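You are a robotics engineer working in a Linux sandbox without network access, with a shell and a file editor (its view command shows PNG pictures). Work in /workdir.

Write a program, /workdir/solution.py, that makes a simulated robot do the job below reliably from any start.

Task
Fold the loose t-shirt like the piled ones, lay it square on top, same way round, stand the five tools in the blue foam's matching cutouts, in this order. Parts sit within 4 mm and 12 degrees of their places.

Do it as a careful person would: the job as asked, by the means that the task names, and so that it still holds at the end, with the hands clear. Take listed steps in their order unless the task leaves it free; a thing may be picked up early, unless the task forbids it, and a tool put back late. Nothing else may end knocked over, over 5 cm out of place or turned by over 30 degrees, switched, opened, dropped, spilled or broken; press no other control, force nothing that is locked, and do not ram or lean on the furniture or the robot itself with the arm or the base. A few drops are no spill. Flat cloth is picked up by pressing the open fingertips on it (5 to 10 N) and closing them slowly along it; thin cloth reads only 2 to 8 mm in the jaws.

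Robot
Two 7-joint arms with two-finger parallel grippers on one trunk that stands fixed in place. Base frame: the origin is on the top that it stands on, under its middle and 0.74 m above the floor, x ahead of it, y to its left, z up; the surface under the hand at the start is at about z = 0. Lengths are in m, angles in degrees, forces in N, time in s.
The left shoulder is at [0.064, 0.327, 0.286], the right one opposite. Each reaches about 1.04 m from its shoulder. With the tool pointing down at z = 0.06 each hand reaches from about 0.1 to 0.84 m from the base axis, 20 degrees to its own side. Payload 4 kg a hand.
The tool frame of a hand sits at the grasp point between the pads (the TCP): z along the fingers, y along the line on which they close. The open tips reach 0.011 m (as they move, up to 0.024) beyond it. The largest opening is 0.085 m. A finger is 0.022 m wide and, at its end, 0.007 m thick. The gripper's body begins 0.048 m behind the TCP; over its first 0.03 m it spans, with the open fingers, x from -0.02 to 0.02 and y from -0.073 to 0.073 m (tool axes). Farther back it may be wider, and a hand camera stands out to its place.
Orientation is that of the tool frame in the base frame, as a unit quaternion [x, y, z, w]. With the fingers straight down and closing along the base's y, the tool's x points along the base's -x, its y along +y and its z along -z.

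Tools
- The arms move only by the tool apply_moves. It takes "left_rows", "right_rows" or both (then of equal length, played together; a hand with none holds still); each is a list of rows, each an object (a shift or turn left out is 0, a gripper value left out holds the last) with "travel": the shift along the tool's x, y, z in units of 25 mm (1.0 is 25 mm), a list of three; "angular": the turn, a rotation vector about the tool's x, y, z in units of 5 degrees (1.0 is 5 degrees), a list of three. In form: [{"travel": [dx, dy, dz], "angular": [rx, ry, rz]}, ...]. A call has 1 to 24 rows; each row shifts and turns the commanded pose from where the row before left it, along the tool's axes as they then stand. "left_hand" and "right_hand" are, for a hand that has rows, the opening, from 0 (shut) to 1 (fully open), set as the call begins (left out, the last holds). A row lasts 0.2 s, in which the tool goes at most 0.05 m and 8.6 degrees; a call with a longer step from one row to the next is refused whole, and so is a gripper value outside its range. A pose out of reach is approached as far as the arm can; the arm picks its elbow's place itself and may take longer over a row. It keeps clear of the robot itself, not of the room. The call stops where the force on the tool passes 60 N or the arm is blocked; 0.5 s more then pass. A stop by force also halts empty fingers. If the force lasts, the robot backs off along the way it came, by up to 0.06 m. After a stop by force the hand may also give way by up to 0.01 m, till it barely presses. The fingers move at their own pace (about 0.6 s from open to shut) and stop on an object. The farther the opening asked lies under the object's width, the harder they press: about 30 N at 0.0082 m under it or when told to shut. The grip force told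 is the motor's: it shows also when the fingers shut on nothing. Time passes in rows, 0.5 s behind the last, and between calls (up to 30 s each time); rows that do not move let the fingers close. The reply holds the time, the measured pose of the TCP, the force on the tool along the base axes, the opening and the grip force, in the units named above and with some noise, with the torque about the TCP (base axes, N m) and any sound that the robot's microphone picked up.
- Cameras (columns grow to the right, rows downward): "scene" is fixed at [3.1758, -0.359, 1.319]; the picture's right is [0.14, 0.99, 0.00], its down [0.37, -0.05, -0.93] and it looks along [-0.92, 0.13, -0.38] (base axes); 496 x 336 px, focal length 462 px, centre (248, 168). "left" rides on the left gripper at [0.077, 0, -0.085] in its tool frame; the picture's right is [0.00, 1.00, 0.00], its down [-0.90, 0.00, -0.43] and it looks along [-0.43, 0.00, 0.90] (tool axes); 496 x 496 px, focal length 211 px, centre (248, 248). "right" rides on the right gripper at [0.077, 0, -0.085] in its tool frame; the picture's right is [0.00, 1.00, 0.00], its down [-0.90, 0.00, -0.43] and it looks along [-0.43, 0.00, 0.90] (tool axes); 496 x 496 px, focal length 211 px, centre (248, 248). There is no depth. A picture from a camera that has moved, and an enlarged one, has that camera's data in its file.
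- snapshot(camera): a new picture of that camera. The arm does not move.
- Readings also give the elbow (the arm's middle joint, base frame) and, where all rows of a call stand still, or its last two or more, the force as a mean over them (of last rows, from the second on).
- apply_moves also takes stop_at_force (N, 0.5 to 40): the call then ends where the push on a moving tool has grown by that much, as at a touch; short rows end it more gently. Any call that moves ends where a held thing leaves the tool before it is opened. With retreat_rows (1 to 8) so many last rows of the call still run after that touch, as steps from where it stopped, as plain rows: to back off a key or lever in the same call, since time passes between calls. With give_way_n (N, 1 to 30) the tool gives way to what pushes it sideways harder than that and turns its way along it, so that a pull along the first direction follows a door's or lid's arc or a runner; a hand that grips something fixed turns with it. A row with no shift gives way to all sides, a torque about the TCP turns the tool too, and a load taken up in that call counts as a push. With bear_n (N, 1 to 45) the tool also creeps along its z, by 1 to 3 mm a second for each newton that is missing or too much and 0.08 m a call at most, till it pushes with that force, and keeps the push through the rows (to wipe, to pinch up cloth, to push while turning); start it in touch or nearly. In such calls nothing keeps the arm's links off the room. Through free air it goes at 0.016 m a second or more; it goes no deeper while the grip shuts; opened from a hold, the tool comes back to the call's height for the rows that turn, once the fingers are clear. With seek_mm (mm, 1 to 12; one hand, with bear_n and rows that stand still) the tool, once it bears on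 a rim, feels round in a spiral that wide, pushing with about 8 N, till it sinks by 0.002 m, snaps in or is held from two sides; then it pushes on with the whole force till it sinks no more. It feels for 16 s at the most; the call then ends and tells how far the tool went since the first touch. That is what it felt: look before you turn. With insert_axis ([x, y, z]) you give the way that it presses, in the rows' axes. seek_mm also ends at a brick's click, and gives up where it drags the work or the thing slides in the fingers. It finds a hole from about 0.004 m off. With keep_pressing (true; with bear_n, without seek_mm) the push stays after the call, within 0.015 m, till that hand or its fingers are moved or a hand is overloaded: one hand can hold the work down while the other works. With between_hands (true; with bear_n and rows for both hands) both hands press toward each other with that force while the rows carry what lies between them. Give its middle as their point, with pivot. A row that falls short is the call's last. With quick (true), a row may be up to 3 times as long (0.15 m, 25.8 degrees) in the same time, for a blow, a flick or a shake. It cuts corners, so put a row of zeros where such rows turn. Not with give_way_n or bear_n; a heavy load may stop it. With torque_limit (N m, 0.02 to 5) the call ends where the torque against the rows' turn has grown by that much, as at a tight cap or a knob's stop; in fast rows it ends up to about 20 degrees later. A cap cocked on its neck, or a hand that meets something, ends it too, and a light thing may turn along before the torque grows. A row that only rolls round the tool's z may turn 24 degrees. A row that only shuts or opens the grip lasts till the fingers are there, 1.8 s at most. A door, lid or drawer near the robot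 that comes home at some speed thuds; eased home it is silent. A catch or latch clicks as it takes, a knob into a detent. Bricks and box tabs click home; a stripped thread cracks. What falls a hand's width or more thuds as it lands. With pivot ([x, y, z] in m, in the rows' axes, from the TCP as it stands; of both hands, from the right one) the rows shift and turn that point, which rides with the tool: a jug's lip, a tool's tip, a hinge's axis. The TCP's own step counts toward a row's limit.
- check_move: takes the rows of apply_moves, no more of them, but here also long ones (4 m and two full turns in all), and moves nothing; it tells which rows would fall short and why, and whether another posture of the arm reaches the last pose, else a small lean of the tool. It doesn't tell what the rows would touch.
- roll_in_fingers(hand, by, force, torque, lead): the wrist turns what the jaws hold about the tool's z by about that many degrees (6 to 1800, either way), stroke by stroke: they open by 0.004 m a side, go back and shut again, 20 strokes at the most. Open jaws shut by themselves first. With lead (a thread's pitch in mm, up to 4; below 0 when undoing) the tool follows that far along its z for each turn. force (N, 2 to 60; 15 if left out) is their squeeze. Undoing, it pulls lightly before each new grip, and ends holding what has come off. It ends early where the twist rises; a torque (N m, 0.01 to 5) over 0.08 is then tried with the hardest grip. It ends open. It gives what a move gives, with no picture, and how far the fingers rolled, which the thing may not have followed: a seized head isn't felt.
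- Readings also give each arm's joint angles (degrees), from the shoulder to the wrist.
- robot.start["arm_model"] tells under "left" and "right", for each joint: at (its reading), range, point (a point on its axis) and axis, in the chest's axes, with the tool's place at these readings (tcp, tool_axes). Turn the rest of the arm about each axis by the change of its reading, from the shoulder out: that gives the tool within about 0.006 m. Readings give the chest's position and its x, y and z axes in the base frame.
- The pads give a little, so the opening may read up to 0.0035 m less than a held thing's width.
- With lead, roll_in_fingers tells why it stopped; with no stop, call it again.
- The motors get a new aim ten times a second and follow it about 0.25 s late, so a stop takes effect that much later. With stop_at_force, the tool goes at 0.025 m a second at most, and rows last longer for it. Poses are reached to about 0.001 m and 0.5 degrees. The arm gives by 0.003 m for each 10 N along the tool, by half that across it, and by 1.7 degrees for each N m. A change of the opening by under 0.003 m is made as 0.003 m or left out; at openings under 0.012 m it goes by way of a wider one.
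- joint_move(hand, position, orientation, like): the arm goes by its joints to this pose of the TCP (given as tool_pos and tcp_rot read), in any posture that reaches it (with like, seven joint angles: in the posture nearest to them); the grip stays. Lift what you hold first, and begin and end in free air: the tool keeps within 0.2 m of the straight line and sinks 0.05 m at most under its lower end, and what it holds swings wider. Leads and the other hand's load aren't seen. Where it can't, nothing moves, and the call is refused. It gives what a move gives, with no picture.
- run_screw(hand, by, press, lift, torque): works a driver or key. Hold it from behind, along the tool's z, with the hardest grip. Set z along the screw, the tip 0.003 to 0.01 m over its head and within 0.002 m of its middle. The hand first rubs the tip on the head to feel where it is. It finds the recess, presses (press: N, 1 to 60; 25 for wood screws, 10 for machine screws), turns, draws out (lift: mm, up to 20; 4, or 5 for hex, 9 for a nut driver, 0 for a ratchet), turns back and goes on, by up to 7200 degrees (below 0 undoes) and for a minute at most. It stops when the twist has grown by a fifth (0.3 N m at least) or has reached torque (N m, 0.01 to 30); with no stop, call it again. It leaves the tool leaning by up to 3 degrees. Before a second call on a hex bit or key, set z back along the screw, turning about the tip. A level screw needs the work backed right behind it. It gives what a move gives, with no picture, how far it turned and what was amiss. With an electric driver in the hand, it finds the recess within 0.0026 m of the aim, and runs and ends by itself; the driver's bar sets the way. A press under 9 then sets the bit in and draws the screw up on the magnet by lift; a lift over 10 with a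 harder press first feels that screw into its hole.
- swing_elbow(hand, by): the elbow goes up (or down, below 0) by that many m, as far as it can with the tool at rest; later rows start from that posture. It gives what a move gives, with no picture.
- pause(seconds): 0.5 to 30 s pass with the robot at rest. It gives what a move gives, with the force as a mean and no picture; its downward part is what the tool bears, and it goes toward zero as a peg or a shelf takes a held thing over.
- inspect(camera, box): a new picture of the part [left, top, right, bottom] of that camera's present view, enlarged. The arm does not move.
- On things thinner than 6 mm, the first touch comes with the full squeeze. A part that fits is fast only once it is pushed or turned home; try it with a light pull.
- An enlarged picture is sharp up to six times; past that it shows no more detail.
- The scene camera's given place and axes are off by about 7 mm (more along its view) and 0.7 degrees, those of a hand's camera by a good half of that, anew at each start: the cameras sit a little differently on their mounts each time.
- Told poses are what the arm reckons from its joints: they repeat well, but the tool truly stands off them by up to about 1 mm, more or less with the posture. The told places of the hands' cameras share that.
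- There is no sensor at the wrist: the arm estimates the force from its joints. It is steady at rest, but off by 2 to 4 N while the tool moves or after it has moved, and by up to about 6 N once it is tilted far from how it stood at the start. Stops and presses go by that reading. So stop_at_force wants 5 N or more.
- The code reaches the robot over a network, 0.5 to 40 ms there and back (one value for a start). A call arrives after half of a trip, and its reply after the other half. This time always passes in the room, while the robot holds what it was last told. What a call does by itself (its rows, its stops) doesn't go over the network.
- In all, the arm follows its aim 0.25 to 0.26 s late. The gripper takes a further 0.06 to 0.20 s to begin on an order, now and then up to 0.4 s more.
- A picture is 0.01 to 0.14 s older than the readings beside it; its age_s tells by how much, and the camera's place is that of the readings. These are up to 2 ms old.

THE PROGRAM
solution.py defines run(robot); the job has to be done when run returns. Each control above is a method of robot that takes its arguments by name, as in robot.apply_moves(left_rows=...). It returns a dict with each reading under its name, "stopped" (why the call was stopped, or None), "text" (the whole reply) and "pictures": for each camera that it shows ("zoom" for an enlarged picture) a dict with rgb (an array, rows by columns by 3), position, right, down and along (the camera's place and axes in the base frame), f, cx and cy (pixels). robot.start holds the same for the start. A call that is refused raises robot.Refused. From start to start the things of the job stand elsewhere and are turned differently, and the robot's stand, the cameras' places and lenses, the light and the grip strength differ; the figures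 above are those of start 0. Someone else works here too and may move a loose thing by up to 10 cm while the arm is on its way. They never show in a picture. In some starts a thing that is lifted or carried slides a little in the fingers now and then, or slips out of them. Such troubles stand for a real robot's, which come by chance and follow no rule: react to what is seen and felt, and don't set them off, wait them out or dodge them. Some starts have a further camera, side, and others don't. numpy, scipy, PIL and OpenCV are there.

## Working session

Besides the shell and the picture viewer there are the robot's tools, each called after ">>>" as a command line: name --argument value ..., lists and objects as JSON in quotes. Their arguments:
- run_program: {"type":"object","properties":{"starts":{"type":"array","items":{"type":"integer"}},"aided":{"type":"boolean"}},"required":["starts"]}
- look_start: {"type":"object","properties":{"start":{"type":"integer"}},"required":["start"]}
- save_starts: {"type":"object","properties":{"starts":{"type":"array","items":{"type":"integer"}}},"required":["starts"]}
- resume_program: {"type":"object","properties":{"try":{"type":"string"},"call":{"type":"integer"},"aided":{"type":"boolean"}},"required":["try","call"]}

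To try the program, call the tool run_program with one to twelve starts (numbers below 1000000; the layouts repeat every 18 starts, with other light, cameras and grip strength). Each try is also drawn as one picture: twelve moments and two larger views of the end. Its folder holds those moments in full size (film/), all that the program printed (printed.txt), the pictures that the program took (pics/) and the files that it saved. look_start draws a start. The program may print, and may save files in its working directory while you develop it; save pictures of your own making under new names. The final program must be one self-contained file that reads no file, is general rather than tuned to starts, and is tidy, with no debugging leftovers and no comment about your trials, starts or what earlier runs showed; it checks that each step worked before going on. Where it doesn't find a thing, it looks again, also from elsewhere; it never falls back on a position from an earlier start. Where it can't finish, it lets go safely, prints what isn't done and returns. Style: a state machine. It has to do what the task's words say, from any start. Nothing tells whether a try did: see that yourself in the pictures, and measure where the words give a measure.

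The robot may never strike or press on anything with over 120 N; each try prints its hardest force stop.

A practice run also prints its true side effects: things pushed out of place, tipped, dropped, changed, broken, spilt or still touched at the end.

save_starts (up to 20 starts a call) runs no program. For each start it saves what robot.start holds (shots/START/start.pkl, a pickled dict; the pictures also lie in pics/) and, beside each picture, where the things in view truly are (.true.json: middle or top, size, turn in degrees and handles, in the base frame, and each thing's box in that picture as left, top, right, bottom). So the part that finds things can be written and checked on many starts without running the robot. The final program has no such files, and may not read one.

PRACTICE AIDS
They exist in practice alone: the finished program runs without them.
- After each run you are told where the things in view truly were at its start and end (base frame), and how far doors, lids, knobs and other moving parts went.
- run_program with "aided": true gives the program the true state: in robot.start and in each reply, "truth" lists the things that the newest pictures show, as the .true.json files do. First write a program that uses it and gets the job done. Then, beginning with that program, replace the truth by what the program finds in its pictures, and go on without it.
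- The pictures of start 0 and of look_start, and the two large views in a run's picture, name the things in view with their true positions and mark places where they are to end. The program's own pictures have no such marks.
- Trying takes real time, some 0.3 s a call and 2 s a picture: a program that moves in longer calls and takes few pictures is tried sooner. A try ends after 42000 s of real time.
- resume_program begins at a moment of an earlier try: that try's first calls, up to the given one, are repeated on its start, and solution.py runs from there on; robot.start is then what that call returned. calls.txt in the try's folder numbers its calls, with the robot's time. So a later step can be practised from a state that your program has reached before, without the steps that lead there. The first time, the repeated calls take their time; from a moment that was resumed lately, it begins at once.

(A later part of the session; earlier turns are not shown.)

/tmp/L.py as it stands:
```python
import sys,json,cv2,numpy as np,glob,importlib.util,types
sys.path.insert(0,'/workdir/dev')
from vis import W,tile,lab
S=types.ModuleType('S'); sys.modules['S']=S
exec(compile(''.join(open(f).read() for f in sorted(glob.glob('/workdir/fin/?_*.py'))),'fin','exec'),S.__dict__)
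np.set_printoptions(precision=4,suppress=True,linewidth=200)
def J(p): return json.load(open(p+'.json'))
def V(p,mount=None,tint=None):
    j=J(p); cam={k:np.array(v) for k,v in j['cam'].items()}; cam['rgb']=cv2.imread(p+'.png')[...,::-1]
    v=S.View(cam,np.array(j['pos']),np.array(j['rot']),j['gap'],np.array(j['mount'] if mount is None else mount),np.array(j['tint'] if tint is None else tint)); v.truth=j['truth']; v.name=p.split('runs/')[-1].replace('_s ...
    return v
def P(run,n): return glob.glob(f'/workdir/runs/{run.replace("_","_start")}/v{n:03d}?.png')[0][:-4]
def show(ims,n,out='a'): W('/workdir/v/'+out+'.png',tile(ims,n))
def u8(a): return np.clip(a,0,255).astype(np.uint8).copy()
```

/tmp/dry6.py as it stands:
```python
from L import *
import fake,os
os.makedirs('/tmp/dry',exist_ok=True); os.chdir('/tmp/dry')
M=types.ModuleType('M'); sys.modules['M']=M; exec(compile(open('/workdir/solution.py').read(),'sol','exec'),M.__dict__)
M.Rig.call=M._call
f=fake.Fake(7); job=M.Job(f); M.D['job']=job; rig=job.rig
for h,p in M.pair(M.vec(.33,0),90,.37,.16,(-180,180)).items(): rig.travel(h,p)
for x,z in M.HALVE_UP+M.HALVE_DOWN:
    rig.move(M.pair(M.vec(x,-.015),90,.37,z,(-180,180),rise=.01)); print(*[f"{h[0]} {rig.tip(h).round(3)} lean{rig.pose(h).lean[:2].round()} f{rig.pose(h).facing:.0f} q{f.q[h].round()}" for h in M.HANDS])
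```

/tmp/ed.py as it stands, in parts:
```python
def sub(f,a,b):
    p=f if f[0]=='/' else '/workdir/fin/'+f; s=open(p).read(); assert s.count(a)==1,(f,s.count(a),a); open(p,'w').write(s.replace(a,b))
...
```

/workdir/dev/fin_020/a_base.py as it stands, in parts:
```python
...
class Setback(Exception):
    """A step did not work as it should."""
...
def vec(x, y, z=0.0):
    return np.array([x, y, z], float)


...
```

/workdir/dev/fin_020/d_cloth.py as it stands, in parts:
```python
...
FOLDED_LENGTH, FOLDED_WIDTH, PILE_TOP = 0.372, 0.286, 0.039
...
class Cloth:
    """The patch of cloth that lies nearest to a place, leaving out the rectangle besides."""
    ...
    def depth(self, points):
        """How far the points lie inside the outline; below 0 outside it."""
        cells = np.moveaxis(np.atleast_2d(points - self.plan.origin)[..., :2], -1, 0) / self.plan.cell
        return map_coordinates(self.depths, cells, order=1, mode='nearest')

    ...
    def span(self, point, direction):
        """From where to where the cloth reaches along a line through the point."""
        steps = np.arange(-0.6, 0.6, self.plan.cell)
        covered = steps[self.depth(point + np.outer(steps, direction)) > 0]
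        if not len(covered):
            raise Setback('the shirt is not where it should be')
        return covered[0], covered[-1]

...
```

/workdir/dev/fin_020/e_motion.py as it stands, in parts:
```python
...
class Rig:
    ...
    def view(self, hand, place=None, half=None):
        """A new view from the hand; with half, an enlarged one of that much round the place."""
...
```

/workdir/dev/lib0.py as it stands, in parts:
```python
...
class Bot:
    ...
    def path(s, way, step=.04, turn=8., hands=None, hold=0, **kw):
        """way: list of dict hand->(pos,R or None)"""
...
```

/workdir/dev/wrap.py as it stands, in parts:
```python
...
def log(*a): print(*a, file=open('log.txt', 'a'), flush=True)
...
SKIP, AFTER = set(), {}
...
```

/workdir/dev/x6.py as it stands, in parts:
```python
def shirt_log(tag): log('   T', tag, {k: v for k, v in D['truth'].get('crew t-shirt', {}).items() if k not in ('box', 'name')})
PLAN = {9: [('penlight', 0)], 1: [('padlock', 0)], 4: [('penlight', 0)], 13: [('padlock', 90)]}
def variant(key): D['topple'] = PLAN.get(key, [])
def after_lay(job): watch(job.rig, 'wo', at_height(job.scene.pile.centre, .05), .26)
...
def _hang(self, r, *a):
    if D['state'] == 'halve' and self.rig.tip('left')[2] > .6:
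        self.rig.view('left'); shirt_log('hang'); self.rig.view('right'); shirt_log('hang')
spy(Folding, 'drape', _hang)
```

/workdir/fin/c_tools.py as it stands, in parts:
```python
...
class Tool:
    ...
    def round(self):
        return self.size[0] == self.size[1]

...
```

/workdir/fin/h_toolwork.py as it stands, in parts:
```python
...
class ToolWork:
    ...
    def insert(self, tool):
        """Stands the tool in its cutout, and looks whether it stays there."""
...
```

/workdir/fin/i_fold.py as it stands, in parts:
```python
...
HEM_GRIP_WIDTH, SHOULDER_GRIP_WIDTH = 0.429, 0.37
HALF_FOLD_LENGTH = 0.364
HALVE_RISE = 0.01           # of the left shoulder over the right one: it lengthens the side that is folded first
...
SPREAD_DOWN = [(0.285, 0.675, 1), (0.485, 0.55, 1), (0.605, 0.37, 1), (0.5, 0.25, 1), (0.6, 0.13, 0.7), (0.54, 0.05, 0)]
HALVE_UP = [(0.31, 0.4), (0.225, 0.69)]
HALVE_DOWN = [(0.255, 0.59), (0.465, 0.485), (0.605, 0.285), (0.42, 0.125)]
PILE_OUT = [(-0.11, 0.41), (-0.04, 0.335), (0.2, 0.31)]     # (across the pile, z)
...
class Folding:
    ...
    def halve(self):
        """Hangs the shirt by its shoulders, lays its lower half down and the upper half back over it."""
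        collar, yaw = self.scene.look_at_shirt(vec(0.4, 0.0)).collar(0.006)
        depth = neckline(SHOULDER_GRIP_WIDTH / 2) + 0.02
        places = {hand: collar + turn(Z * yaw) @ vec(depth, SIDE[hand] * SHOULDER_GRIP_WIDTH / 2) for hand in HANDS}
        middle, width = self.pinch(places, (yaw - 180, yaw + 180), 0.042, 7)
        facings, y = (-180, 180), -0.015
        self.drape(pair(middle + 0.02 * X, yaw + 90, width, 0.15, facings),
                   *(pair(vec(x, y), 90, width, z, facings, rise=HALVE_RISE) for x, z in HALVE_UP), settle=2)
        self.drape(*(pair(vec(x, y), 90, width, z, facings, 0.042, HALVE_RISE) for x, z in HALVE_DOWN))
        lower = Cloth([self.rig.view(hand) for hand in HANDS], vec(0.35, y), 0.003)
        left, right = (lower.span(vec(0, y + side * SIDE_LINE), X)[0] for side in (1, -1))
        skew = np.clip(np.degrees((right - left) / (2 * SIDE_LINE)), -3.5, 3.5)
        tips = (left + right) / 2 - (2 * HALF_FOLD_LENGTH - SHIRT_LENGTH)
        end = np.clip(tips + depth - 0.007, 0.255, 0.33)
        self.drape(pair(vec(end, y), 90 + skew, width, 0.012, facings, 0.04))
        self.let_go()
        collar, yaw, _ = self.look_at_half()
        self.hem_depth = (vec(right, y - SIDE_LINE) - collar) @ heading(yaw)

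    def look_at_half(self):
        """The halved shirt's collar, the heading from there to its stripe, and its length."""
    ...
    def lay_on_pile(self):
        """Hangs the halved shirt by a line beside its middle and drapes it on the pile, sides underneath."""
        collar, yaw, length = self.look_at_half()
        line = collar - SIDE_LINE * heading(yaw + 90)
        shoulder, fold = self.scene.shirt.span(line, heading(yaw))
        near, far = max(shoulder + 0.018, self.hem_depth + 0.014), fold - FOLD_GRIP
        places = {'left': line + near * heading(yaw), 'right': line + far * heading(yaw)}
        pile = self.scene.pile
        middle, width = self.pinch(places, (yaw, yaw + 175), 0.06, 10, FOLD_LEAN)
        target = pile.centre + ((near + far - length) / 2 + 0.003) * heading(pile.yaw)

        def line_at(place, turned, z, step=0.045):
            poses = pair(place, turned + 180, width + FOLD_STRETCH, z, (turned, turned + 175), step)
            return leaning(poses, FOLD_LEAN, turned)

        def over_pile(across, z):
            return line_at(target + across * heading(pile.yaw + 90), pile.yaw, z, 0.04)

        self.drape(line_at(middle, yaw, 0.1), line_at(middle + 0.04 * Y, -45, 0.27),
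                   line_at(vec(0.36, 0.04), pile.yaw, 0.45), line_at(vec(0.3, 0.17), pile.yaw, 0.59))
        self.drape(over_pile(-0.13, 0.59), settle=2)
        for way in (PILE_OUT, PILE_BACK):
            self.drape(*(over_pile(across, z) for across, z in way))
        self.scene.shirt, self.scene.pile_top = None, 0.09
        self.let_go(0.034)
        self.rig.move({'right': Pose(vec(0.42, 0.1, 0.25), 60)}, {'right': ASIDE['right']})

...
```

```bash
cd /workdir; cat > /tmp/hl3.py <<'EOF'
import sys,re; sys.path.insert(0,'/tmp')
from L import *
R=[]
for d in sorted(sum([glob.glob(f'/workdir/runs/{r}_start*') for r in sys.argv[1:]],[])):
    txt=open(d+'/log.txt').read().replace('np.float64','').replace('array','')
    if 'STATE halve' not in txt: continue
    part=txt[txt.rindex('STATE halve'):]; part=part[:part.index('STATE',10)]
    L=part.split('\n'); h=[l for l in L if l.startswith('   half')]
    if not h: continue
    c,yaw,length=eval(h[0][8:h[0].index('hem')])
    mv=[l for l in L if l.startswith('[') and '| l' in l and '| r' in l]
    def tips(l): return [np.array(x.split(),float) for x in re.findall(r'\| . \[(.*?)\]',l)]
    k=[i for i,l in enumerate(mv) if .1<tips(l)[0][2]<.14 and .38<tips(l)[0][0]<.46][0]
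    n=int(mv[k][1:mv[k].index(']')]); run=d[14:].replace('_start','_')
    lower=S.Cloth([V(P(run,n+1)),V(P(run,n+2))],S.vec(.35,-.015),.003)
    hem=np.mean([lower.span(S.vec(0,-.015+y),S.X)[0] for y in (.138,-.138)])
    far=[lower.span(S.vec(0,-.015+y),S.X)[1] for y in (.07,.04,-.04,-.07)]
    xs=np.arange(.2,.8,.001); far=[xs[lower.depth(np.column_stack([xs,0*xs-.015+y,0*xs]))>0].max() for y in (.08,.05,-.05,-.08)]
    e=tips(mv[k+1]); end=(e[0][0]+e[1][0])/2
    total=2*(c[0]+length)-c[0]-hem
    R.append((total,np.mean(far)-hem,np.mean(far),hem,length,run,np.round(far,3)))
for r in sorted(R): print('total %.3f far-hem %.3f far %.3f hem %.3f len %.3f'%r[:5],*r[5:])
a=np.array([r[:5] for r in R]); A=np.column_stack([a[:,2],a[:,3],np.ones(len(a))]); w=np.linalg.lstsq(A,a[:,0],rcond=None)[0]; print(w,(A@w-a[:,0]).std(),a[:,0].std())
EOF
python3 /tmp/hl3.py 019 020 021
```

```text
total 0.595 far-hem 0.344 far 0.616 hem 0.271 len 0.336 020_1018 [0.618 0.62  0.613 0.611]
total 0.606 far-hem 0.338 far 0.624 hem 0.286 len 0.343 019_15 [0.626 0.625 0.622 0.622]
total 0.606 far-hem 0.246 far 0.536 hem 0.290 len 0.341 020_1024 [0.54  0.538 0.532 0.532]
total 0.607 far-hem 0.337 far 0.620 hem 0.283 len 0.343 019_0 [0.624 0.623 0.617 0.616]
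total 0.611 far-hem 0.249 far 0.532 hem 0.283 len 0.343 019_1 [0.534 0.529 0.531 0.532]
total 0.619 far-hem 0.250 far 0.536 hem 0.286 len 0.346 020_1 [0.543 0.533 0.534 0.534]
total 0.628 far-hem 0.218 far 0.515 hem 0.297 len 0.350 019_4 [0.533 0.526 0.498 0.501]
total 0.629 far-hem 0.251 far 0.537 hem 0.286 len 0.352 020_1013 [0.542 0.541 0.532 0.531]
total 0.629 far-hem 0.242 far 0.527 hem 0.285 len 0.353 019_7 [0.537 0.538 0.517 0.517]
total 0.631 far-hem 0.229 far 0.527 hem 0.297 len 0.353 020_1014 [0.535 0.526 0.521 0.524]
total 0.632 far-hem 0.238 far 0.536 hem 0.299 len 0.356 020_9 [0.55  0.545 0.525 0.525]
total 0.634 far-hem 0.274 far 0.567 hem 0.293 len 0.357 020_4 [0.608 0.6   0.53  0.53 ]
total 0.640 far-hem 0.259 far 0.547 hem 0.289 len 0.360 021_4 [0.563 0.561 0.532 0.533]
total 0.641 far-hem 0.252 far 0.536 hem 0.285 len 0.361 021_9 [0.543 0.54  0.531 0.531]
total 0.641 far-hem 0.229 far 0.518 hem 0.289 len 0.359 020_1025 [0.521 0.517 0.515 0.518]
total 0.642 far-hem 0.244 far 0.539 hem 0.295 len 0.361 019_8 [0.539 0.538 0.539 0.54 ]
total 0.643 far-hem 0.247 far 0.542 hem 0.295 len 0.360 019_9 [0.545 0.543 0.54  0.54 ]
total 0.643 far-hem 0.276 far 0.539 hem 0.264 len 0.359 021_1014 [0.543 0.541 0.537 0.536]
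total 0.644 far-hem 0.305 far 0.612 hem 0.307 len 0.361 019_14 [0.614 0.612 0.611 0.611]
total 0.646 far-hem 0.337 far 0.613 hem 0.275 len 0.364 021_1013 [0.625 0.618 0.603 0.604]
total 0.648 far-hem 0.347 far 0.614 hem 0.267 len 0.364 021_8 [0.616 0.615 0.612 0.613]
total 0.649 far-hem 0.230 far 0.534 hem 0.304 len 0.363 020_1010 [0.532 0.533 0.535 0.536]
total 0.649 far-hem 0.307 far 0.608 hem 0.301 len 0.364 020_1020 [0.609 0.607 0.608 0.608]
total 0.650 far-hem 0.266 far 0.546 hem 0.280 len 0.365 021_1024 [0.554 0.553 0.538 0.539]
total 0.651 far-hem 0.256 far 0.549 hem 0.293 len 0.365 020_13 [0.56  0.559 0.538 0.538]
total 0.651 far-hem 0.245 far 0.536 hem 0.291 len 0.366 019_13 [0.54  0.538 0.532 0.534]
total 0.652 far-hem 0.249 far 0.541 hem 0.292 len 0.366 019_187 [0.542 0.542 0.539 0.54 ]
total 0.654 far-hem 0.248 far 0.525 hem 0.277 len 0.364 021_1 [0.524 0.521 0.526 0.529]
total 0.656 far-hem 0.220 far 0.527 hem 0.307 len 0.369 019_3 [0.541 0.535 0.513 0.519]
total 0.657 far-hem 0.275 far 0.549 hem 0.274 len 0.369 021_7 [0.546 0.547 0.55  0.552]
total 0.658 far-hem 0.285 far 0.542 hem 0.257 len 0.364 021_0 [0.536 0.536 0.546 0.551]
total 0.659 far-hem 0.253 far 0.547 hem 0.294 len 0.370 019_43 [0.56  0.563 0.533 0.531]
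total 0.661 far-hem 0.245 far 0.542 hem 0.297 len 0.369 020_1019 [0.539 0.53  0.548 0.549]
total 0.662 far-hem 0.351 far 0.620 hem 0.269 len 0.371 021_1018 [0.627 0.624 0.613 0.616]
total 0.668 far-hem 0.274 far 0.538 hem 0.264 len 0.372 021_1020 [0.544 0.545 0.531 0.531]
total 0.673 far-hem 0.344 far 0.611 hem 0.267 len 0.375 021_15 [0.613 0.611 0.61  0.611]
[-0.0776 -0.2411  0.7527] 0.018212556715036396 0.01854950063385622
```

```bash
cd /workdir; cp -r fin dev/fin_021; python3 - <<'EOF'
import sys; sys.path.insert(0,'/tmp')
from ed import *
sub('i_fold.py',"HALVE_UP = [(0.31, 0.4), (0.225, 0.69)]","HALVE_UP = [(0.325, 0.4), (0.25, 0.69)]")
sub('i_fold.py',"HALVE_DOWN = [(0.255, 0.59),","HALVE_DOWN = [(0.28, 0.59),")
sub('i_fold.py',"HALF_FOLD_LENGTH = 0.364","HALF_FOLD_LENGTH = 0.369")
sub('i_fold.py',"(near + far - length) / 2 + 0.003)","(near + far - length) / 2 + 0.001)")
sub('i_fold.py',"""        collar, yaw, _ = self.look_at_half()
""","""        collar, yaw, length = self.look_at_half()
        if abs(length - FOLDED_LENGTH) > 0.03:
            raise Setback('the halved shirt is not as long as those on the pile')
""")
s=open('dev/x6.py').read()
s=s.replace("PLAN = {9: [('penlight', 0)], 1: [('padlock', 0)], 4: [('penlight', 0)], 13: [('padlock', 90)]}","PLAN = {}")
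s=s.replace("def variant(key): D['topple'] = PLAN.get(key, [])","def variant(key): D['topple'] = PLAN.get(key, []); D['again'] = key in (3, 13, 14)")
s=s.replace("self.rig.view('left'); shirt_log('hang'); self.rig.view('right'); shirt_log('hang')","self.rig.view('left'); shirt_log('hang')")
s+='''
def again(job):
    if D['again']:
        D['again'] = False; log('SETBACK forced'); raise Setback('forced')
AFTER['halve'] = again
'''
open('dev/x7.py','w').write(s)
EOF
python3 dev/mk2.py wrap.py x7.py; python3 dev/names.py; python3 /tmp/dry6.py
```

```text
undefined set()
unused {'survey', 'check_fold', 'return_foam', 'clear_foam', 'fetch_pile', 'park_tools', 'return_pile', 'pat_fold', 'stand_tools', 'retire'}
l [0.325 0.17  0.405] lean[0. 0.] f-180 q[ 30.  -0.  -1.  85.  -0.  96. 149.] r [ 0.325 -0.2    0.395] lean[0. 0.] f180 q[ 14.  -2. -11.  88.  -0.  94. 155.]
l [0.25  0.17  0.695] lean[ 32. -27.] f-180 q[ 32. -20.  -1.  53.  -5. 106. 144.] r [ 0.25  -0.2    0.685] lean[34. 23.] f180 q[ 17. -22.  -1.  56. -12. 107. 155.]
l [0.28  0.17  0.595] lean[ 20. -15.] f-180 q[ 32. -15.  -2.  64.  -2. 106. 146.] r [ 0.28  -0.2    0.585] lean[21. 12.] f180 q[ 15. -17.  -6.  67.  -6. 106. 156.]
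l [0.465 0.17  0.49 ] lean[ 7. -3.] f-180 q[ 25.  14.   6.  52.  -2. 106. 160.] r [ 0.465 -0.2    0.48 ] lean[6. 2.] f180 q[ 15.  14.  -4.  55.   1. 106. 161.]
l [0.605 0.17  0.29 ] lean[0. 0.] f-180 q[ 18.  37.   5.  53.  -3.  90. 166.] r [ 0.605 -0.2    0.28 ] lean[-0. -0.] f180 q[ 12.  36.  -2.  57.   1.  88. 166.]
l [0.42 0.17 0.13] lean[ 0. -0.] f-180 q[ 25.  22.   2. 110.  -1.  48. 157.] r [ 0.42 -0.2   0.12] lean[-0. -0.] f180 q[ 17.  22.  -3. 112.   2.  45. 159.]
```

>>> run_program --starts '[3,13,14,2000,2003,2004,2008,2009,2010,2014,2015,2016]' --aided true

```text
start 3: the program ran to its end; ended at 621 s after 431 calls; force stops 0; side effects: none; picture: runs/022_start3/film.png
truly, at the start (base frame, m): crew t-shirt middle [0.305, 0.265, 0.014], its own corners (two of the hem, then the upper outer ends) [[0.529, 0.09, 0.002], [0.519, 0.462, 0.002], [0.186, 0.528, 0.009], [0.21, 0.049, 0.002]], the middle of its top edge [0.165, 0.269, 0.002], 43% lying open; earplug jar middle [0.505, -0.003, 0.029], turned -124.0 degrees; pocket tape middle [0.441, -0.139, 0.017], turned -144.0 degrees; pocket level middle [0.491, -0.251, 0.017], turned -78.0 degrees; lockout padlock middle [0.526, 0.75, 0.038], turned 37.0 degrees; penlight middle [0.553, 0.56, 0.036], turned -159.0 degrees; tool foam middle [0.31, -0.105, 0.011], turned 90.0 degrees; folded crew t-shirt middle [0.252, 0.723, 0.029], turned 97.0 degrees; folded crew t-shirt middle [0.248, 0.724, 0.009], turned 94.0 degrees
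truly, at the end (base frame, m): crew t-shirt middle [0.452, -0.028, 0.015], its own corners (two of the hem, then the upper outer ends) [[0.361, -0.232, 0.002], [0.303, 0.16, 0.002], [0.423, 0.227, 0.001], [0.471, -0.237, 0.007]], the middle of its top edge [0.385, -0.021, 0.003], 36% lying open; earplug jar middle [0.278, -0.163, 0.037], turned -124.0 degrees; pocket tape middle [0.281, -0.062, 0.025], turned -90.0 degrees; pocket level middle [0.356, -0.072, 0.025], turned 90.0 degrees; lockout padlock middle [0.355, -0.165, 0.046], turned -90.0 degrees; penlight middle [0.319, -0.119, 0.044], turned 115.0 degrees; folded crew t-shirt middle [0.252, 0.723, 0.029], turned 97.0 degrees; folded crew t-shirt middle [0.248, 0.724, 0.009], turned 94.0 degrees; tool foam middle [0.311, -0.107, 0.011], turned 90.0 degrees
halve: forced
halve: the collar does not lie flat
halve: the collar does not lie flat
Not done: folding the shirt

start 13: the program ran to its end; ended at 823 s after 487 calls; force stops 0; side effects: none; picture: runs/022_start13/film.png
truly, at the start (base frame, m): crew t-shirt middle [0.321, 0.264, 0.014], its own corners (two of the hem, then the upper outer ends) [[0.545, 0.089, 0.002], [0.534, 0.462, 0.002], [0.201, 0.527, 0.009], [0.228, 0.047, 0.002]], the middle of its top edge [0.18, 0.267, 0.002], 43% lying open; earplug jar middle [0.526, -0.016, 0.029], turned -36.0 degrees; pocket tape middle [0.434, -0.145, 0.017], turned -72.0 degrees; pocket level middle [0.463, -0.017, 0.017], turned 82.0 degrees; lockout padlock middle [0.478, 0.505, 0.038], turned 67.0 degrees; penlight middle [0.552, 0.534, 0.036], turned 32.0 degrees; tool foam middle [0.31, -0.105, 0.011], turned 90.0 degrees
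truly, at the end (base frame, m): crew t-shirt middle [0.208, 0.731, 0.05], its own corners (two of the hem, then the upper outer ends) [[0.099, 0.674, 0.045], [0.091, 0.749, 0.044], [0.154, 0.669, 0.04], [0.127, 0.773, 0.049]], the middle of its top edge [0.019, 0.694, 0.041], 30% lying open; earplug jar middle [0.277, -0.161, 0.037], turned -34.0 degrees; pocket tape middle [0.28, -0.059, 0.025], turned -90.0 degrees; pocket level middle [0.357, -0.07, 0.025], turned 90.0 degrees; lockout padlock middle [0.356, -0.166, 0.046], turned -92.0 degrees; penlight middle [0.319, -0.116, 0.044], turned 0.0 degrees; folded crew t-shirt middle [0.191, 0.728, 0.029], turned 100.0 degrees; folded crew t-shirt middle [0.182, 0.724, 0.009], turned 99.0 degrees; tool foam middle [0.311, -0.105, 0.011], turned 90.0 degrees
park_tools: stopped in row 24 (right hand): the held thing left the tool; the commanded pose is now the measured one
halve: forced
stand_tools: stopped in row 1 (left hand): the held thing left the tool; the commanded pose is now the measured one
Done.

start 14: the program ran to its end; ended at 860 s after 504 calls; force stops 0; side effects: none; picture: runs/022_start14/film.png
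truly, at the start (base frame, m): crew t-shirt middle [0.346, 0.255, 0.014], its own corners (two of the hem, then the upper outer ends) [[0.578, 0.09, 0.002], [0.552, 0.461, 0.002], [0.216, 0.513, 0.009], [0.261, 0.035, 0.002]], the middle of its top edge [0.206, 0.253, 0.002], 43% lying open; earplug jar middle [0.443, -0.061, 0.029], turned -67.0 degrees; pocket tape middle [0.507, -0.203, 0.017], turned 142.0 degrees; pocket level middle [0.33, -0.29, 0.017], turned 54.0 degrees; lockout padlock middle [0.547, 0.753, 0.038], turned -163.0 degrees; penlight middle [0.574, 0.635, 0.036], turned 110.0 degrees; tool foam middle [0.31, -0.105, 0.011], turned 90.0 degrees; folded crew t-shirt middle [0.275, 0.765, 0.029], turned 101.0 degrees; folded crew t-shirt middle [0.271, 0.765, 0.009], turned 98.0 degrees
truly, at the end (base frame, m): crew t-shirt middle [0.307, 0.789, 0.051], its own corners (two of the hem, then the upper outer ends) [[0.246, 0.884, 0.049], [0.483, 0.764, 0.013], [0.26, 0.71, 0.04], [0.254, 0.806, 0.054]], the middle of its top edge [0.116, 0.776, 0.041], 28% lying open; earplug jar middle [0.279, -0.16, 0.037], turned -65.0 degrees; pocket tape middle [0.28, -0.059, 0.025], turned -90.0 degrees; pocket level middle [0.358, -0.069, 0.025], turned 90.0 degrees; lockout padlock middle [0.357, -0.164, 0.046], turned 90.0 degrees; penlight middle [0.321, -0.116, 0.044], turned 69.0 degrees; folded crew t-shirt middle [0.239, 0.751, 0.029], turned 104.0 degrees; folded crew t-shirt middle [0.23, 0.751, 0.009], turned 102.0 degrees; tool foam middle [0.312, -0.104, 0.011], turned 90.0 degrees
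halve: forced
lay_on_pile: a hand fell short of its way
lay_on_pile: no shirt is in view
lay_on_pile: no shirt is in view
Not done: laying the shirt on the pile

start 2000: the program ran to its end; ended at 770 s after 461 calls; force stops 0; side effects: none; picture: runs/022_start2000/film.png
truly, at the start (base frame, m): crew t-shirt middle [0.338, 0.243, 0.014], its own corners (two of the hem, then the upper outer ends) [[0.576, 0.087, 0.002], [0.536, 0.457, 0.002], [0.199, 0.496, 0.009], [0.261, 0.021, 0.002]], the middle of its top edge [0.198, 0.236, 0.002], 42% lying open; earplug jar middle [0.432, 0.041, 0.029], turned -61.0 degrees; pocket tape middle [0.505, -0.123, 0.017], turned -89.0 degrees; pocket level middle [0.526, -0.24, 0.017], turned 159.0 degrees; lockout padlock middle [0.531, 0.742, 0.038], turned 141.0 degrees; penlight middle [0.559, 0.681, 0.036], turned -115.0 degrees; tool foam middle [0.31, -0.105, 0.011], turned 90.0 degrees; folded crew t-shirt middle [0.282, 0.768, 0.029], turned 89.0 degrees; folded crew t-shirt middle [0.277, 0.778, 0.009], turned 86.0 degrees
truly, at the end (base frame, m): crew t-shirt middle [0.297, 0.759, 0.05], its own corners (two of the hem, then the upper outer ends) [[0.163, 0.697, 0.051], [0.182, 0.782, 0.041], [0.248, 0.709, 0.04], [0.224, 0.797, 0.049]], the middle of its top edge [0.114, 0.764, 0.042], 29% lying open; earplug jar middle [0.274, -0.161, 0.037], turned -118.0 degrees; pocket tape middle [0.278, -0.06, 0.025], turned -90.0 degrees; pocket level middle [0.354, -0.069, 0.025], turned -90.0 degrees; lockout padlock middle [0.355, -0.166, 0.046], turned 90.0 degrees; penlight middle [0.317, -0.118, 0.044], turned -159.0 degrees; folded crew t-shirt middle [0.278, 0.761, 0.029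], turned 90.0 degrees; folded crew t-shirt middle [0.266, 0.764, 0.009], turned 88.0 degrees; tool foam middle [0.31, -0.105, 0.011], turned 90.0 degrees
Done.

start 2003: the program ran to its end; ended at 782 s after 473 calls; force stops 0; side effects: none; picture: runs/022_start2003/film.png
truly, at the start (base frame, m): crew t-shirt middle [0.321, 0.264, 0.014], its own corners (two of the hem, then the upper outer ends) [[0.545, 0.089, 0.002], [0.534, 0.462, 0.002], [0.201, 0.527, 0.009], [0.228, 0.047, 0.002]], the middle of its top edge [0.18, 0.267, 0.002], 43% lying open; earplug jar middle [0.509, 0.046, 0.029], turned 165.0 degrees; pocket tape middle [0.434, -0.096, 0.017], turned 10.0 degrees; pocket level middle [0.535, -0.142, 0.017], turned -92.0 degrees; lockout padlock middle [0.512, 0.694, 0.038], turned 173.0 degrees; penlight middle [0.484, 0.744, 0.036], turned 33.0 degrees; tool foam middle [0.31, -0.105, 0.011], turned 90.0 degrees
truly, at the end (base frame, m): crew t-shirt middle [0.22, 0.73, 0.05], its own corners (two of the hem, then the upper outer ends) [[0.082, 0.707, 0.041], [0.107, 0.769, 0.043], [0.168, 0.683, 0.04], [0.156, 0.781, 0.053]], the middle of its top edge [0.032, 0.735, 0.041], 29% lying open; earplug jar middle [0.279, -0.159, 0.037], turned 113.0 degrees; pocket tape middle [0.281, -0.059, 0.025], turned 90.0 degrees; pocket level middle [0.358, -0.069, 0.025], turned -90.0 degrees; lockout padlock middle [0.358, -0.162, 0.046], turned 90.0 degrees; penlight middle [0.32, -0.116, 0.044], turned -53.0 degrees; folded crew t-shirt middle [0.199, 0.728, 0.029], turned 89.0 degrees; tool foam middle [0.312, -0.103, 0.011], turned 90.0 degrees
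Done.

start 2004: the program ran to its end; ended at 105 s after 82 calls; force stops 0; side effects: none; picture: runs/022_start2004/film.png
truly, at the start (base frame, m): crew t-shirt middle [0.312, 0.27, 0.014], its own corners (two of the hem, then the upper outer ends) [[0.533, 0.091, 0.002], [0.529, 0.463, 0.002], [0.197, 0.535, 0.009], [0.213, 0.056, 0.002]], the middle of its top edge [0.171, 0.276, 0.002], 43% lying open; earplug jar middle [0.503, 0.014, 0.029], turned 85.0 degrees; pocket tape middle [0.472, -0.237, 0.017], turned -17.0 degrees; pocket level middle [0.507, -0.106, 0.017], turned -113.0 degrees; lockout padlock middle [0.527, 0.767, 0.038], turned 115.0 degrees; penlight middle [0.504, 0.633, 0.036], turned 178.0 degrees; folded crew t-shirt middle [0.254, 0.752, 0.029], turned 85.0 degrees; folded crew t-shirt middle [0.25, 0.766, 0.009], turned 82.0 degrees; tool foam middle [0.31, -0.105, 0.011], turned 90.0 degrees
truly, at the end (base frame, m): crew t-shirt middle [0.312, 0.27, 0.014], its own corners (two of the hem, then the upper outer ends) [[0.533, 0.091, 0.002], [0.529, 0.463, 0.002], [0.197, 0.535, 0.009], [0.213, 0.056, 0.002]], the middle of its top edge [0.171, 0.276, 0.002], 43% lying open; earplug jar middle [0.503, 0.014, 0.029], turned 85.0 degrees; pocket tape middle [0.472, -0.237, 0.017], turned -17.0 degrees; pocket level middle [0.507, -0.106, 0.017], turned -113.0 degrees; lockout padlock middle [0.527, 0.767, 0.038], turned 115.0 degrees; penlight middle [0.504, 0.633, 0.036], turned 178.0 degrees; folded crew t-shirt middle [0.254, 0.752, 0.029], turned 85.0 degrees; folded crew t-shirt middle [0.25, 0.766, 0.009], turned 82.0 degrees; tool foam middle [0.31, -0.105, 0.011], turned 90.0 degrees
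survey: the pile is not in view
survey: the pile is not in view
Not done: the whole job

start 2008: the program ran to its end; ended at 875 s after 519 calls; force stops 0; side effects: none; picture: runs/022_start2008/film.png
truly, at the start (base frame, m): crew t-shirt middle [0.321, 0.264, 0.014], its own corners (two of the hem, then the upper outer ends) [[0.545, 0.089, 0.002], [0.534, 0.462, 0.002], [0.201, 0.527, 0.009], [0.228, 0.046, 0.002]], the middle of its top edge [0.18, 0.267, 0.002], 43% lying open; earplug jar middle [0.517, -0.093, 0.029], turned 143.0 degrees; pocket tape middle [0.397, -0.273, 0.017], turned 151.0 degrees; pocket level middle [0.489, 0.001, 0.017], turned -153.0 degrees; lockout padlock middle [0.515, 0.566, 0.038], turned -92.0 degrees; penlight middle [0.533, 0.641, 0.036], turned -175.0 degrees; tool foam middle [0.31, -0.105, 0.011], turned 90.0 degrees
truly, at the end (base frame, m): crew t-shirt middle [0.3, 0.731, 0.057], its own corners (two of the hem, then the upper outer ends) [[0.346, 0.735, 0.057], [0.362, 0.669, 0.041], [0.246, 0.656, 0.04], [0.235, 0.764, 0.048]], the middle of its top edge [0.122, 0.762, 0.041], 25% lying open; earplug jar middle [0.275, -0.161, 0.037], turned 153.0 degrees; pocket tape middle [0.277, -0.06, 0.025], turned -90.0 degrees; pocket level middle [0.354, -0.069, 0.025], turned -90.0 degrees; lockout padlock middle [0.354, -0.166, 0.046], turned 89.0 degrees; penlight middle [0.317, -0.119, 0.044], turned 151.0 degrees; folded crew t-shirt middle [0.236, 0.718, 0.029], turned 91.0 degrees; folded crew t-shirt middle [0.226, 0.723, 0.009], turned 89.0 degrees; tool foam middle [0.31, -0.106, 0.011], turned 90.0 degrees
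halve: the halved shirt is not as long as those on the pile
lay_on_pile: a hand fell short of its way
lay_on_pile: no shirt is in view
lay_on_pile: no shirt is in view
stand_tools: the tape does not go into its cutout
Not done: laying the shirt on the pile

start 2009: the program ran to its end; ended at 835 s after 531 calls; force stops 0; side effects: none; picture: runs/022_start2009/film.png
truly, at the start (base frame, m): crew t-shirt middle [0.332, 0.271, 0.014], its own corners (two of the hem, then the upper outer ends) [[0.554, 0.094, 0.002], [0.548, 0.467, 0.002], [0.216, 0.536, 0.009], [0.235, 0.056, 0.002]], the middle of its top edge [0.192, 0.277, 0.002], 42% lying open; earplug jar middle [0.452, 0.014, 0.029], turned 139.0 degrees; pocket tape middle [0.448, -0.255, 0.017], turned 42.0 degrees; pocket level middle [0.506, -0.135, 0.017], turned -53.0 degrees; lockout padlock middle [0.549, 0.599, 0.038], turned 113.0 degrees; penlight middle [0.548, 0.783, 0.036], turned 36.0 degrees; tool foam middle [0.31, -0.105, 0.011], turned 90.0 degrees; folded crew t-shirt middle [0.301, 0.759, 0.029], turned 96.0 degrees
truly, at the end (base frame, m): crew t-shirt middle [0.325, 0.76, 0.05], its own corners (two of the hem, then the upper outer ends) [[0.219, 0.73, 0.041], [0.195, 0.804, 0.043], [0.268, 0.714, 0.042], [0.346, 0.664, 0.048]], the middle of its top edge [0.136, 0.74, 0.042], 31% lying open; earplug jar middle [0.277, -0.16, 0.037], turned 136.0 degrees; pocket tape middle [0.279, -0.059, 0.025], turned 90.0 degrees; pocket level middle [0.355, -0.07, 0.025], turned 90.0 degrees; lockout padlock middle [0.355, -0.165, 0.046], turned -90.0 degrees; penlight middle [0.319, -0.117, 0.044], turned -26.0 degrees; folded crew t-shirt middle [0.306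, 0.759, 0.029], turned 96.0 degrees; folded crew t-shirt middle [0.296, 0.758, 0.009], turned 93.0 degrees; tool foam middle [0.31, -0.106, 0.011], turned 90.0 degrees
park_tools: the padlock has not stayed where it was put
park_tools: stopped in row 7 (left hand): the held thing left the tool; the commanded pose is now the measured one
Done.

start 2010: the program ran to its end; ended at 831 s after 518 calls; force stops 0; side effects: none; picture: runs/022_start2010/film.png
truly, at the start (base frame, m): crew t-shirt middle [0.321, 0.264, 0.014], its own corners (two of the hem, then the upper outer ends) [[0.545, 0.089, 0.002], [0.534, 0.462, 0.002], [0.201, 0.527, 0.009], [0.228, 0.046, 0.002]], the middle of its top edge [0.18, 0.267, 0.002], 43% lying open; earplug jar middle [0.525, -0.104, 0.029], turned -5.0 degrees; pocket tape middle [0.464, -0.256, 0.017], turned -128.0 degrees; pocket level middle [0.519, -0.001, 0.017], turned 126.0 degrees; lockout padlock middle [0.538, 0.781, 0.038], turned -79.0 degrees; penlight middle [0.541, 0.595, 0.036], turned -167.0 degrees; tool foam middle [0.31, -0.105, 0.011], turned 90.0 degrees
truly, at the end (base frame, m): crew t-shirt middle [0.266, 0.736, 0.051], its own corners (two of the hem, then the upper outer ends) [[0.214, 0.641, 0.049], [0.154, 0.757, 0.041], [0.211, 0.71, 0.043], [0.28, 0.634, 0.048]], the middle of its top edge [0.081, 0.749, 0.041], 30% lying open; earplug jar middle [0.277, -0.158, 0.037], turned 7.0 degrees; pocket tape middle [0.279, -0.058, 0.025], turned -90.0 degrees; pocket level middle [0.356, -0.068, 0.025], turned -90.0 degrees; lockout padlock middle [0.354, -0.165, 0.046], turned 90.0 degrees; penlight middle [0.319, -0.116, 0.044], turned 154.0 degrees; tool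 foam middle [0.31, -0.104, 0.011], turned 90.0 degrees
park_tools: the tape is not in the fingers
park_tools: stopped in row 11 (right hand): the held thing left the tool; the commanded pose is now the measured one
stand_tools: the padlock does not go into its cutout
Done.

start 2014: the program ran to its end; ended at 831 s after 521 calls; force stops 0; side effects: none; picture: runs/022_start2014/film.png
truly, at the start (base frame, m): crew t-shirt middle [0.351, 0.252, 0.014], its own corners (two of the hem, then the upper outer ends) [[0.584, 0.09, 0.002], [0.553, 0.461, 0.002], [0.218, 0.509, 0.009], [0.267, 0.032, 0.002]], the middle of its top edge [0.21, 0.248, 0.002], 43% lying open; earplug jar middle [0.455, -0.073, 0.029], turned 69.0 degrees; pocket tape middle [0.448, -0.221, 0.017], turned -55.0 degrees; pocket level middle [0.543, -0.119, 0.017], turned -142.0 degrees; lockout padlock middle [0.528, 0.727, 0.038], turned -74.0 degrees; penlight middle [0.546, 0.612, 0.036], turned -75.0 degrees; tool foam middle [0.31, -0.105, 0.011], turned 90.0 degrees
truly, at the end (base frame, m): crew t-shirt middle [0.299, 0.704, 0.05], its own corners (two of the hem, then the upper outer ends) [[0.183, 0.652, 0.045], [0.192, 0.725, 0.041], [0.256, 0.656, 0.04], [0.247, 0.728, 0.051]], the middle of its top edge [0.112, 0.713, 0.041], 30% lying open; earplug jar middle [0.278, -0.161, 0.037], turned 92.0 degrees; pocket tape middle [0.279, -0.062, 0.025], turned 90.0 degrees; pocket level middle [0.356, -0.072, 0.025], turned -90.0 degrees; lockout padlock middle [0.356, -0.166, 0.046], turned 91.0 degrees; penlight middle [0.32, -0.118, 0.044], turned -145.0 degrees; folded crew t-shirt middle [0.276, 0.705, 0.029], turned 91.0 degrees; folded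 crew t-shirt middle [0.264, 0.709, 0.009], turned 88.0 degrees; tool foam middle [0.311, -0.106, 0.011], turned 90.0 degrees
stand_tools: the padlock does not go into its cutout
stand_tools: stopped in row 10 (left hand): the held thing left the tool; the commanded pose is now the measured one
Done.

start 2015: the program ran to its end; ended at 790 s after 470 calls; force stops 0; side effects: none; picture: runs/022_start2015/film.png
truly, at the start (base frame, m): crew t-shirt middle [0.321, 0.264, 0.014], its own corners (two of the hem, then the upper outer ends) [[0.545, 0.089, 0.002], [0.534, 0.462, 0.002], [0.201, 0.527, 0.009], [0.228, 0.047, 0.002]], the middle of its top edge [0.18, 0.267, 0.002], 43% lying open; earplug jar middle [0.468, 0.031, 0.029], turned -89.0 degrees; pocket tape middle [0.461, -0.163, 0.017], turned -81.0 degrees; pocket level middle [0.544, -0.154, 0.017], turned 110.0 degrees; lockout padlock middle [0.463, 0.497, 0.038], turned 55.0 degrees; penlight middle [0.547, 0.591, 0.036], turned 157.0 degrees; folded crew t-shirt middle [0.237, 0.734, 0.029], turned 91.0 degrees; folded crew t-shirt middle [0.231, 0.742, 0.009], turned 88.0 degrees; tool foam middle [0.31, -0.105, 0.011], turned 90.0 degrees
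truly, at the end (base frame, m): earplug jar middle [0.275, -0.16, 0.037], turned -112.0 degrees; pocket tape middle [0.278, -0.061, 0.025], turned -90.0 degrees; pocket level middle [0.354, -0.07, 0.025], turned 90.0 degrees; lockout padlock middle [0.355, -0.164, 0.046], turned -90.0 degrees; penlight middle [0.317, -0.117, 0.044], turned 120.0 degrees; folded crew t-shirt middle [0.233, 0.728, 0.029], turned 92.0 degrees; tool foam middle [0.309, -0.105, 0.011], turned 90.0 degrees
park_tools: stopped in row 20 (right hand): the held thing left the tool; the commanded pose is now the measured one
Done.

start 2016: the program ran to its end; ended at 595 s after 396 calls; force stops 0; side effects: none; picture: runs/022_start2016/film.png
truly, at the start (base frame, m): crew t-shirt middle [0.321, 0.264, 0.014], its own corners (two of the hem, then the upper outer ends) [[0.545, 0.089, 0.002], [0.534, 0.462, 0.002], [0.201, 0.527, 0.009], [0.228, 0.046, 0.002]], the middle of its top edge [0.18, 0.267, 0.002], 43% lying open; earplug jar middle [0.512, -0.211, 0.029], turned -73.0 degrees; pocket tape middle [0.372, -0.279, 0.017], turned -153.0 degrees; pocket level middle [0.533, 0.0, 0.017], turned -116.0 degrees; lockout padlock middle [0.523, 0.572, 0.038], turned -47.0 degrees; penlight middle [0.568, 0.453, 0.036], turned -56.0 degrees; tool foam middle [0.31, -0.105, 0.011], turned 90.0 degrees
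truly, at the end (base frame, m): crew t-shirt middle [0.444, -0.029, 0.014], its own corners (two of the hem, then the upper outer ends) [[0.364, -0.23, 0.011], [0.29, 0.151, 0.002], [0.411, 0.175, 0.001], [0.455, -0.212, 0.005]], the middle of its top edge [0.385, -0.017, 0.016], 37% lying open; earplug jar middle [0.275, -0.161, 0.037], turned -49.0 degrees; pocket tape middle [0.277, -0.061, 0.025], turned -90.0 degrees; pocket level middle [0.353, -0.071, 0.025], turned -90.0 degrees; lockout padlock middle [0.354, -0.166, 0.046], turned -90.0 degrees; penlight middle [0.317, -0.12, 0.044], turned -131.0 degrees; tool foam middle [0.309, -0.106, 0.011], turned 90.0 degrees
halve: the halved shirt is not as long as those on the pile
halve: the collar does not lie flat
halve: the collar does not lie flat
Not done: folding the shirt
```

```bash
cd /workdir; ls runs | tail -13 | tr '\n' ' '; echo; for s in 3 13 14 2000 2003 2008 2009 2010 2014 2015 2016; do echo "== $s"; grep -E "^   half|SETBACK (halve|lay|forced)" runs/022_start$s/log.txt | sed 's/np.float64//g;s/array//g' | cut -c1-150; grep "T hang" runs/022_start$s/log.txt | sed -e "s/.*own_corners': \[\(.\{50\}\).*/   hang \1/"; done; cat runs/022_start2004/log.txt | tail -30 | cut -c1-200
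```

```text
021_start9 022_start13 022_start14 022_start2000 022_start2003 022_start2004 022_start2008 022_start2009 022_start2010 022_start2014 022_start2015 022_start2016 022_start3 
== 3
   half (([ 0.2179, -0.0221,  0.    ]), (-0.2931083043607723), (0.35400000000000087)) hem 0.09
SETBACK forced
SETBACK halve the collar does not lie flat
SETBACK halve the collar does not lie flat
   hang [0.316, -0.238, 0.095], [0.282, 0.191, 0.106], [0.
== 13
   half (([ 0.1975, -0.0134,  0.    ]), (-0.9264614647214211), (0.3650000000000009)) hem 0.09
SETBACK forced
   half (([ 0.2246, -0.0076,  0.    ]), (-0.8574211214894151), (0.3780000000000009)) hem 0.0917022195386461
   half (([ 0.2244, -0.008 ,  0.    ]), (-0.9335025321198357), (0.3800000000000009)) hem 0.09154807334820168
   hang [0.307, -0.245, 0.115], [0.309, 0.148, 0.103], [0.
   hang [0.309, -0.227, 0.125], [0.302, 0.149, 0.135], [0.
== 14
   half (([ 0.1972, -0.0149,  0.    ]), (-3.5332746035262215), (0.3670000000000009)) hem 0.09
SETBACK forced
   half (([ 0.2644, -0.0109,  0.    ]), (1.4872196425820803), (0.3760000000000009)) hem 0.09111822173932718
   half (([ 0.2645, -0.0119,  0.    ]), (1.5343467083165845), (0.3760000000000009)) hem 0.18780610234092832
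SETBACK lay_on_pile a hand fell short of its way
SETBACK lay_on_pile no shirt is in view
SETBACK lay_on_pile no shirt is in view
   hang [0.348, -0.235, 0.116], [0.319, 0.141, 0.097], [0.
   hang [0.198, 0.086, 0.247], [0.264, 0.167, 0.679], [0.2
== 2000
   half (([ 0.202 , -0.0233,  0.    ]), (1.3507597327404897), (0.3700000000000009)) hem 0.09
   half (([ 0.2021, -0.0233,  0.    ]), (1.3423499334039448), (0.3700000000000009)) hem 0.08996579456008487
   hang [0.339, -0.182, 0.116], [0.32, 0.168, 0.112], [0.2
== 2003
   half (([ 0.1985, -0.0205,  0.    ]), (0.14698971716540635), (0.3710000000000009)) hem 0.09
   half (([ 0.1982, -0.0195,  0.    ]), (-0.00546755105674307), (0.3710000000000009)) hem 0.09017445030236085
   hang [0.346, -0.223, 0.114], [0.306, 0.161, 0.095], [0.
== 2008
   half (([ 0.203 , -0.0201,  0.    ]), (0.575367201252919), (0.33500000000000085)) hem 0.09
SETBACK halve the halved shirt is not as long as those on the pile
   half (([ 0.2562, -0.0097,  0.    ]), (2.211522458250662), (0.3820000000000009)) hem 0.09
   half (([ 0.2563, -0.0105,  0.    ]), (2.4082331917262367), (0.3810000000000009)) hem 0.16516284612197318
SETBACK lay_on_pile a hand fell short of its way
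SETBACK lay_on_pile no shirt is in view
SETBACK lay_on_pile no shirt is in view
   hang [0.309, -0.193, 0.067], [0.321, 0.21, 0.096], [0.2
   hang [0.259, 0.123, 0.308], [0.276, 0.182, 0.646], [0.2
== 2009
   half (([ 0.1868, -0.0102,  0.    ]), (-0.36858857312594273), (0.3800000000000009)) hem 0.09
   half (([ 0.1867, -0.0109,  0.    ]), (-0.2913639504666507), (0.3800000000000009)) hem 0.09416111086073067
   hang [0.311, -0.251, 0.111], [0.298, 0.177, 0.09], [0.2
== 2010
   half (([ 0.2013, -0.0199,  0.    ]), (-0.4446999394762824), (0.3670000000000009)) hem 0.09
   half (([ 0.2011, -0.0195,  0.    ]), (-0.48209254094799786), (0.3660000000000009)) hem 0.093685428350451
   hang [0.342, -0.211, 0.112], [0.307, 0.183, 0.102], [0.
== 2014
   half (([ 0.204 , -0.0222,  0.    ]), (0.28621838962538126), (0.3690000000000009)) hem 0.09
   half (([ 0.2038, -0.0204,  0.    ]), (0.0939884111235515), (0.3690000000000009)) hem 0.09031948549299189
   hang [0.348, -0.223, 0.108], [0.292, 0.18, 0.092], [0.2
== 2015
   half (([ 0.1953, -0.0184,  0.    ]), (-0.35138866288179643), (0.3730000000000009)) hem 0.09
   half (([ 0.1955, -0.0171,  0.    ]), (-0.3677648125001784), (0.3730000000000009)) hem 0.09048221044822247
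   hang [0.327, -0.207, 0.103], [0.324, 0.212, 0.114], [0.
== 2016
   half (([ 0.2167, -0.018 ,  0.    ]), (0.9652966387494308), (0.30700000000000083)) hem 0.09
SETBACK halve the halved shirt is not as long as those on the pile
SETBACK halve the collar does not lie flat
SETBACK halve the collar does not lie flat
   hang [0.331, -0.238, 0.111], [0.26, 0.188, 0.104], [0.2
STATE survey call 45
[46] apply t=65.4 real=162  | r [ 0.272  -0.1435  0.2003] f42 g85.1 F[-0.3, -0.3, 0.6] gf0.1 q[ 50   2   9 121  -1  57   1] 
   foam [ 0.3106 -0.1061  0.    ] -90.0 {'tape': array([ 0.2788, -0.0609]), 'level': array([ 0.356 , -0.0711]), 'jar': array([ 0.2763, -0.1615]), 'padlock': array([ 0.3556, -0.1667]), 'penlight': arra
[50] apply t=67.9 real=171  | r [ 0.4204 -0.2399  0.2494] f-0 g85.1 F[0.0, 0.3, 1.0] gf0.0 q[ 37  11  28 102  -6  69  -8] 
   spot level v052 (array([ 0.5083, -0.1053,  0.017 ]), 'q', np.float64(0.87), 'stands') ('err', array([1.3, 0.7, 0. ]), np.float64(-0.2), 'tilt', 0)
   spot tape v052 (array([ 0.4722, -0.2379,  0.017 ]), 'q', np.float64(0.86), 'stands') ('err', array([ 0.2, -0.9,  0. ]), np.float64(-0.3), 'tilt', 0)
[53] apply t=71.1 real=180  | r [0.419  0.     0.2508] f0 g85.1 F[-0.6, 0.2, 0.8] gf0.0 q[ 55  26  20  79  -9  76 -34] 
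   spot jar v055 (array([0.5032, 0.0129, 0.0285]), 'q', np.float64(0.95), 'stands') ('err', array([ 0.2, -1.1, -0.5]), np.float64(-82.7), 'tilt', 0)
[56] apply t=74.5 real=189  | r [ 0.3815 -0.4185  0.2799] f0 g85.1 F[0.5, 0.3, 0.2] gf0.0 q[ 18   4  37 104  -3  73  19] 
[57] apply t=75.6 real=191  | l [0.4304 0.56   0.2496] f0 g85.1 F[-2.4, -2.4, 1.0] gf0.1 q[-33  19  -2  89   1  72  30] 
   spot penlight v059 (array([0.5043, 0.6331, 0.036 ]), 'q', np.float64(1.0), 'stands') ('err', array([0.3, 0.1, 0. ]), np.float64(2.0), 'tilt', 0)
[60] apply t=77.3 real=196  | l [0.4299 0.8001 0.249 ] f-0 g85.1 F[-0.8, -2.2, -0.8] gf0.0 q[-51  43   2  49  -1  88  53] 
   spot padlock v062 (array([0.4117, 0.6405, 0.019 ]), 'q', np.float64(0.53), array([-1.,  0.,  0.])) ('err', array([-115.3, -126.5,  -19. ]), np.float64(-33.2), 'tilt', 0)
[63] apply t=80.5 real=205  | l [0.2518 0.7293 0.3399] f0 g85.1 F[-0.1, -0.5, 0.8] gf0.0 q[-63  18   3  75  -1  88  65] 
[65] apply t=83.1 real=212  | l [0.4182 0.6007 0.3393] f0 g85.1 F[-0.5, -1.9, 2.9] gf0.0 q[-41  19  -6  73   2  88  35] 
[67] apply t=86.0 real=218  | l [0.4195 0.35   0.34  ] f-0 g85.1 F[1.5, -0.4, 0.6] gf0.2 q[-18   7 -16  89   2  84   1] 
SETBACK survey the pile is not in view
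STATE survey call 68
[69] apply t=88.7 real=224  | l [0.4199 0.5582 0.2807] f20 g85.1 F[0.5, -2.2, -0.7] gf0.1 q[-36  17  -5  87   2  76  11] 
[70] joint t=91.2 real=229  | r [ 0.2737 -0.1384  0.1996] f42 g85.1 F[-0.6, -0.6, -0.1] gf0.0 q[ 48   3   6 120   0  57   1] 
[71] apply t=92.7 real=232  | r [ 0.2726 -0.1402  0.2001] f42 g85.1 F[-0.1, -0.5, 0.5] gf0.0 q[ 48   3   6 120   0  57   1] 
   foam [ 0.3104 -0.1065  0.    ] 89.8 {'tape': array([ 0.2786, -0.0611]), 'level': array([ 0.3559, -0.0711]), 'jar': array([ 0.2762, -0.1617]), 'padlock': array([ 0.3556, -0.1669]), 'penlight': array
[75] apply t=95.3 real=241  | r [ 0.3795 -0.4214  0.2809] f-0 g85.1 F[0.1, 0.1, 0.5] gf0.0 q[ 16   4  34 104  -2  73  19] 
[76] apply t=97.1 real=244  | l [0.2494 0.7313 0.3399] f-0 g85.1 F[-1.5, -1.8, -0.2] gf0.0 q[-64  18   2  74  -1  88  66] 
[78] apply t=99.8 real=251  | l [0.42   0.6022 0.3383] f-0 g85.1 F[-2.7, -1.7, 1.1] gf0.2 q[-40  19  -5  73   2  88  36] 
[80] apply t=102.0 real=257  | l [0.4214 0.3495 0.3404] f-0 g85.1 F[-0.2, -0.5, 0.8] gf0.1 q[-16   8 -15  88   2  85   1] 
SETBACK survey the pile is not in view
STATE retire call 81
[82] apply t=104.5 real=263  | l [0.4205 0.5589 0.2806] f20 g85.1 F[-1.6, 0.0, 1.3] gf0.1 q[-36  17  -4  87   1  76  12] 
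   T end {'centre': [0.312, 0.27, 0.014], 'corners': [[0.197, 0.535, 0.009], [0.191, 0.054, 0.006], [0.542, 0.089, 0.022], [0.529, 0.463, 0.002]], 'top_z': 0.057, 'own_corners': [[0.533, 0.091, 0.002]
```

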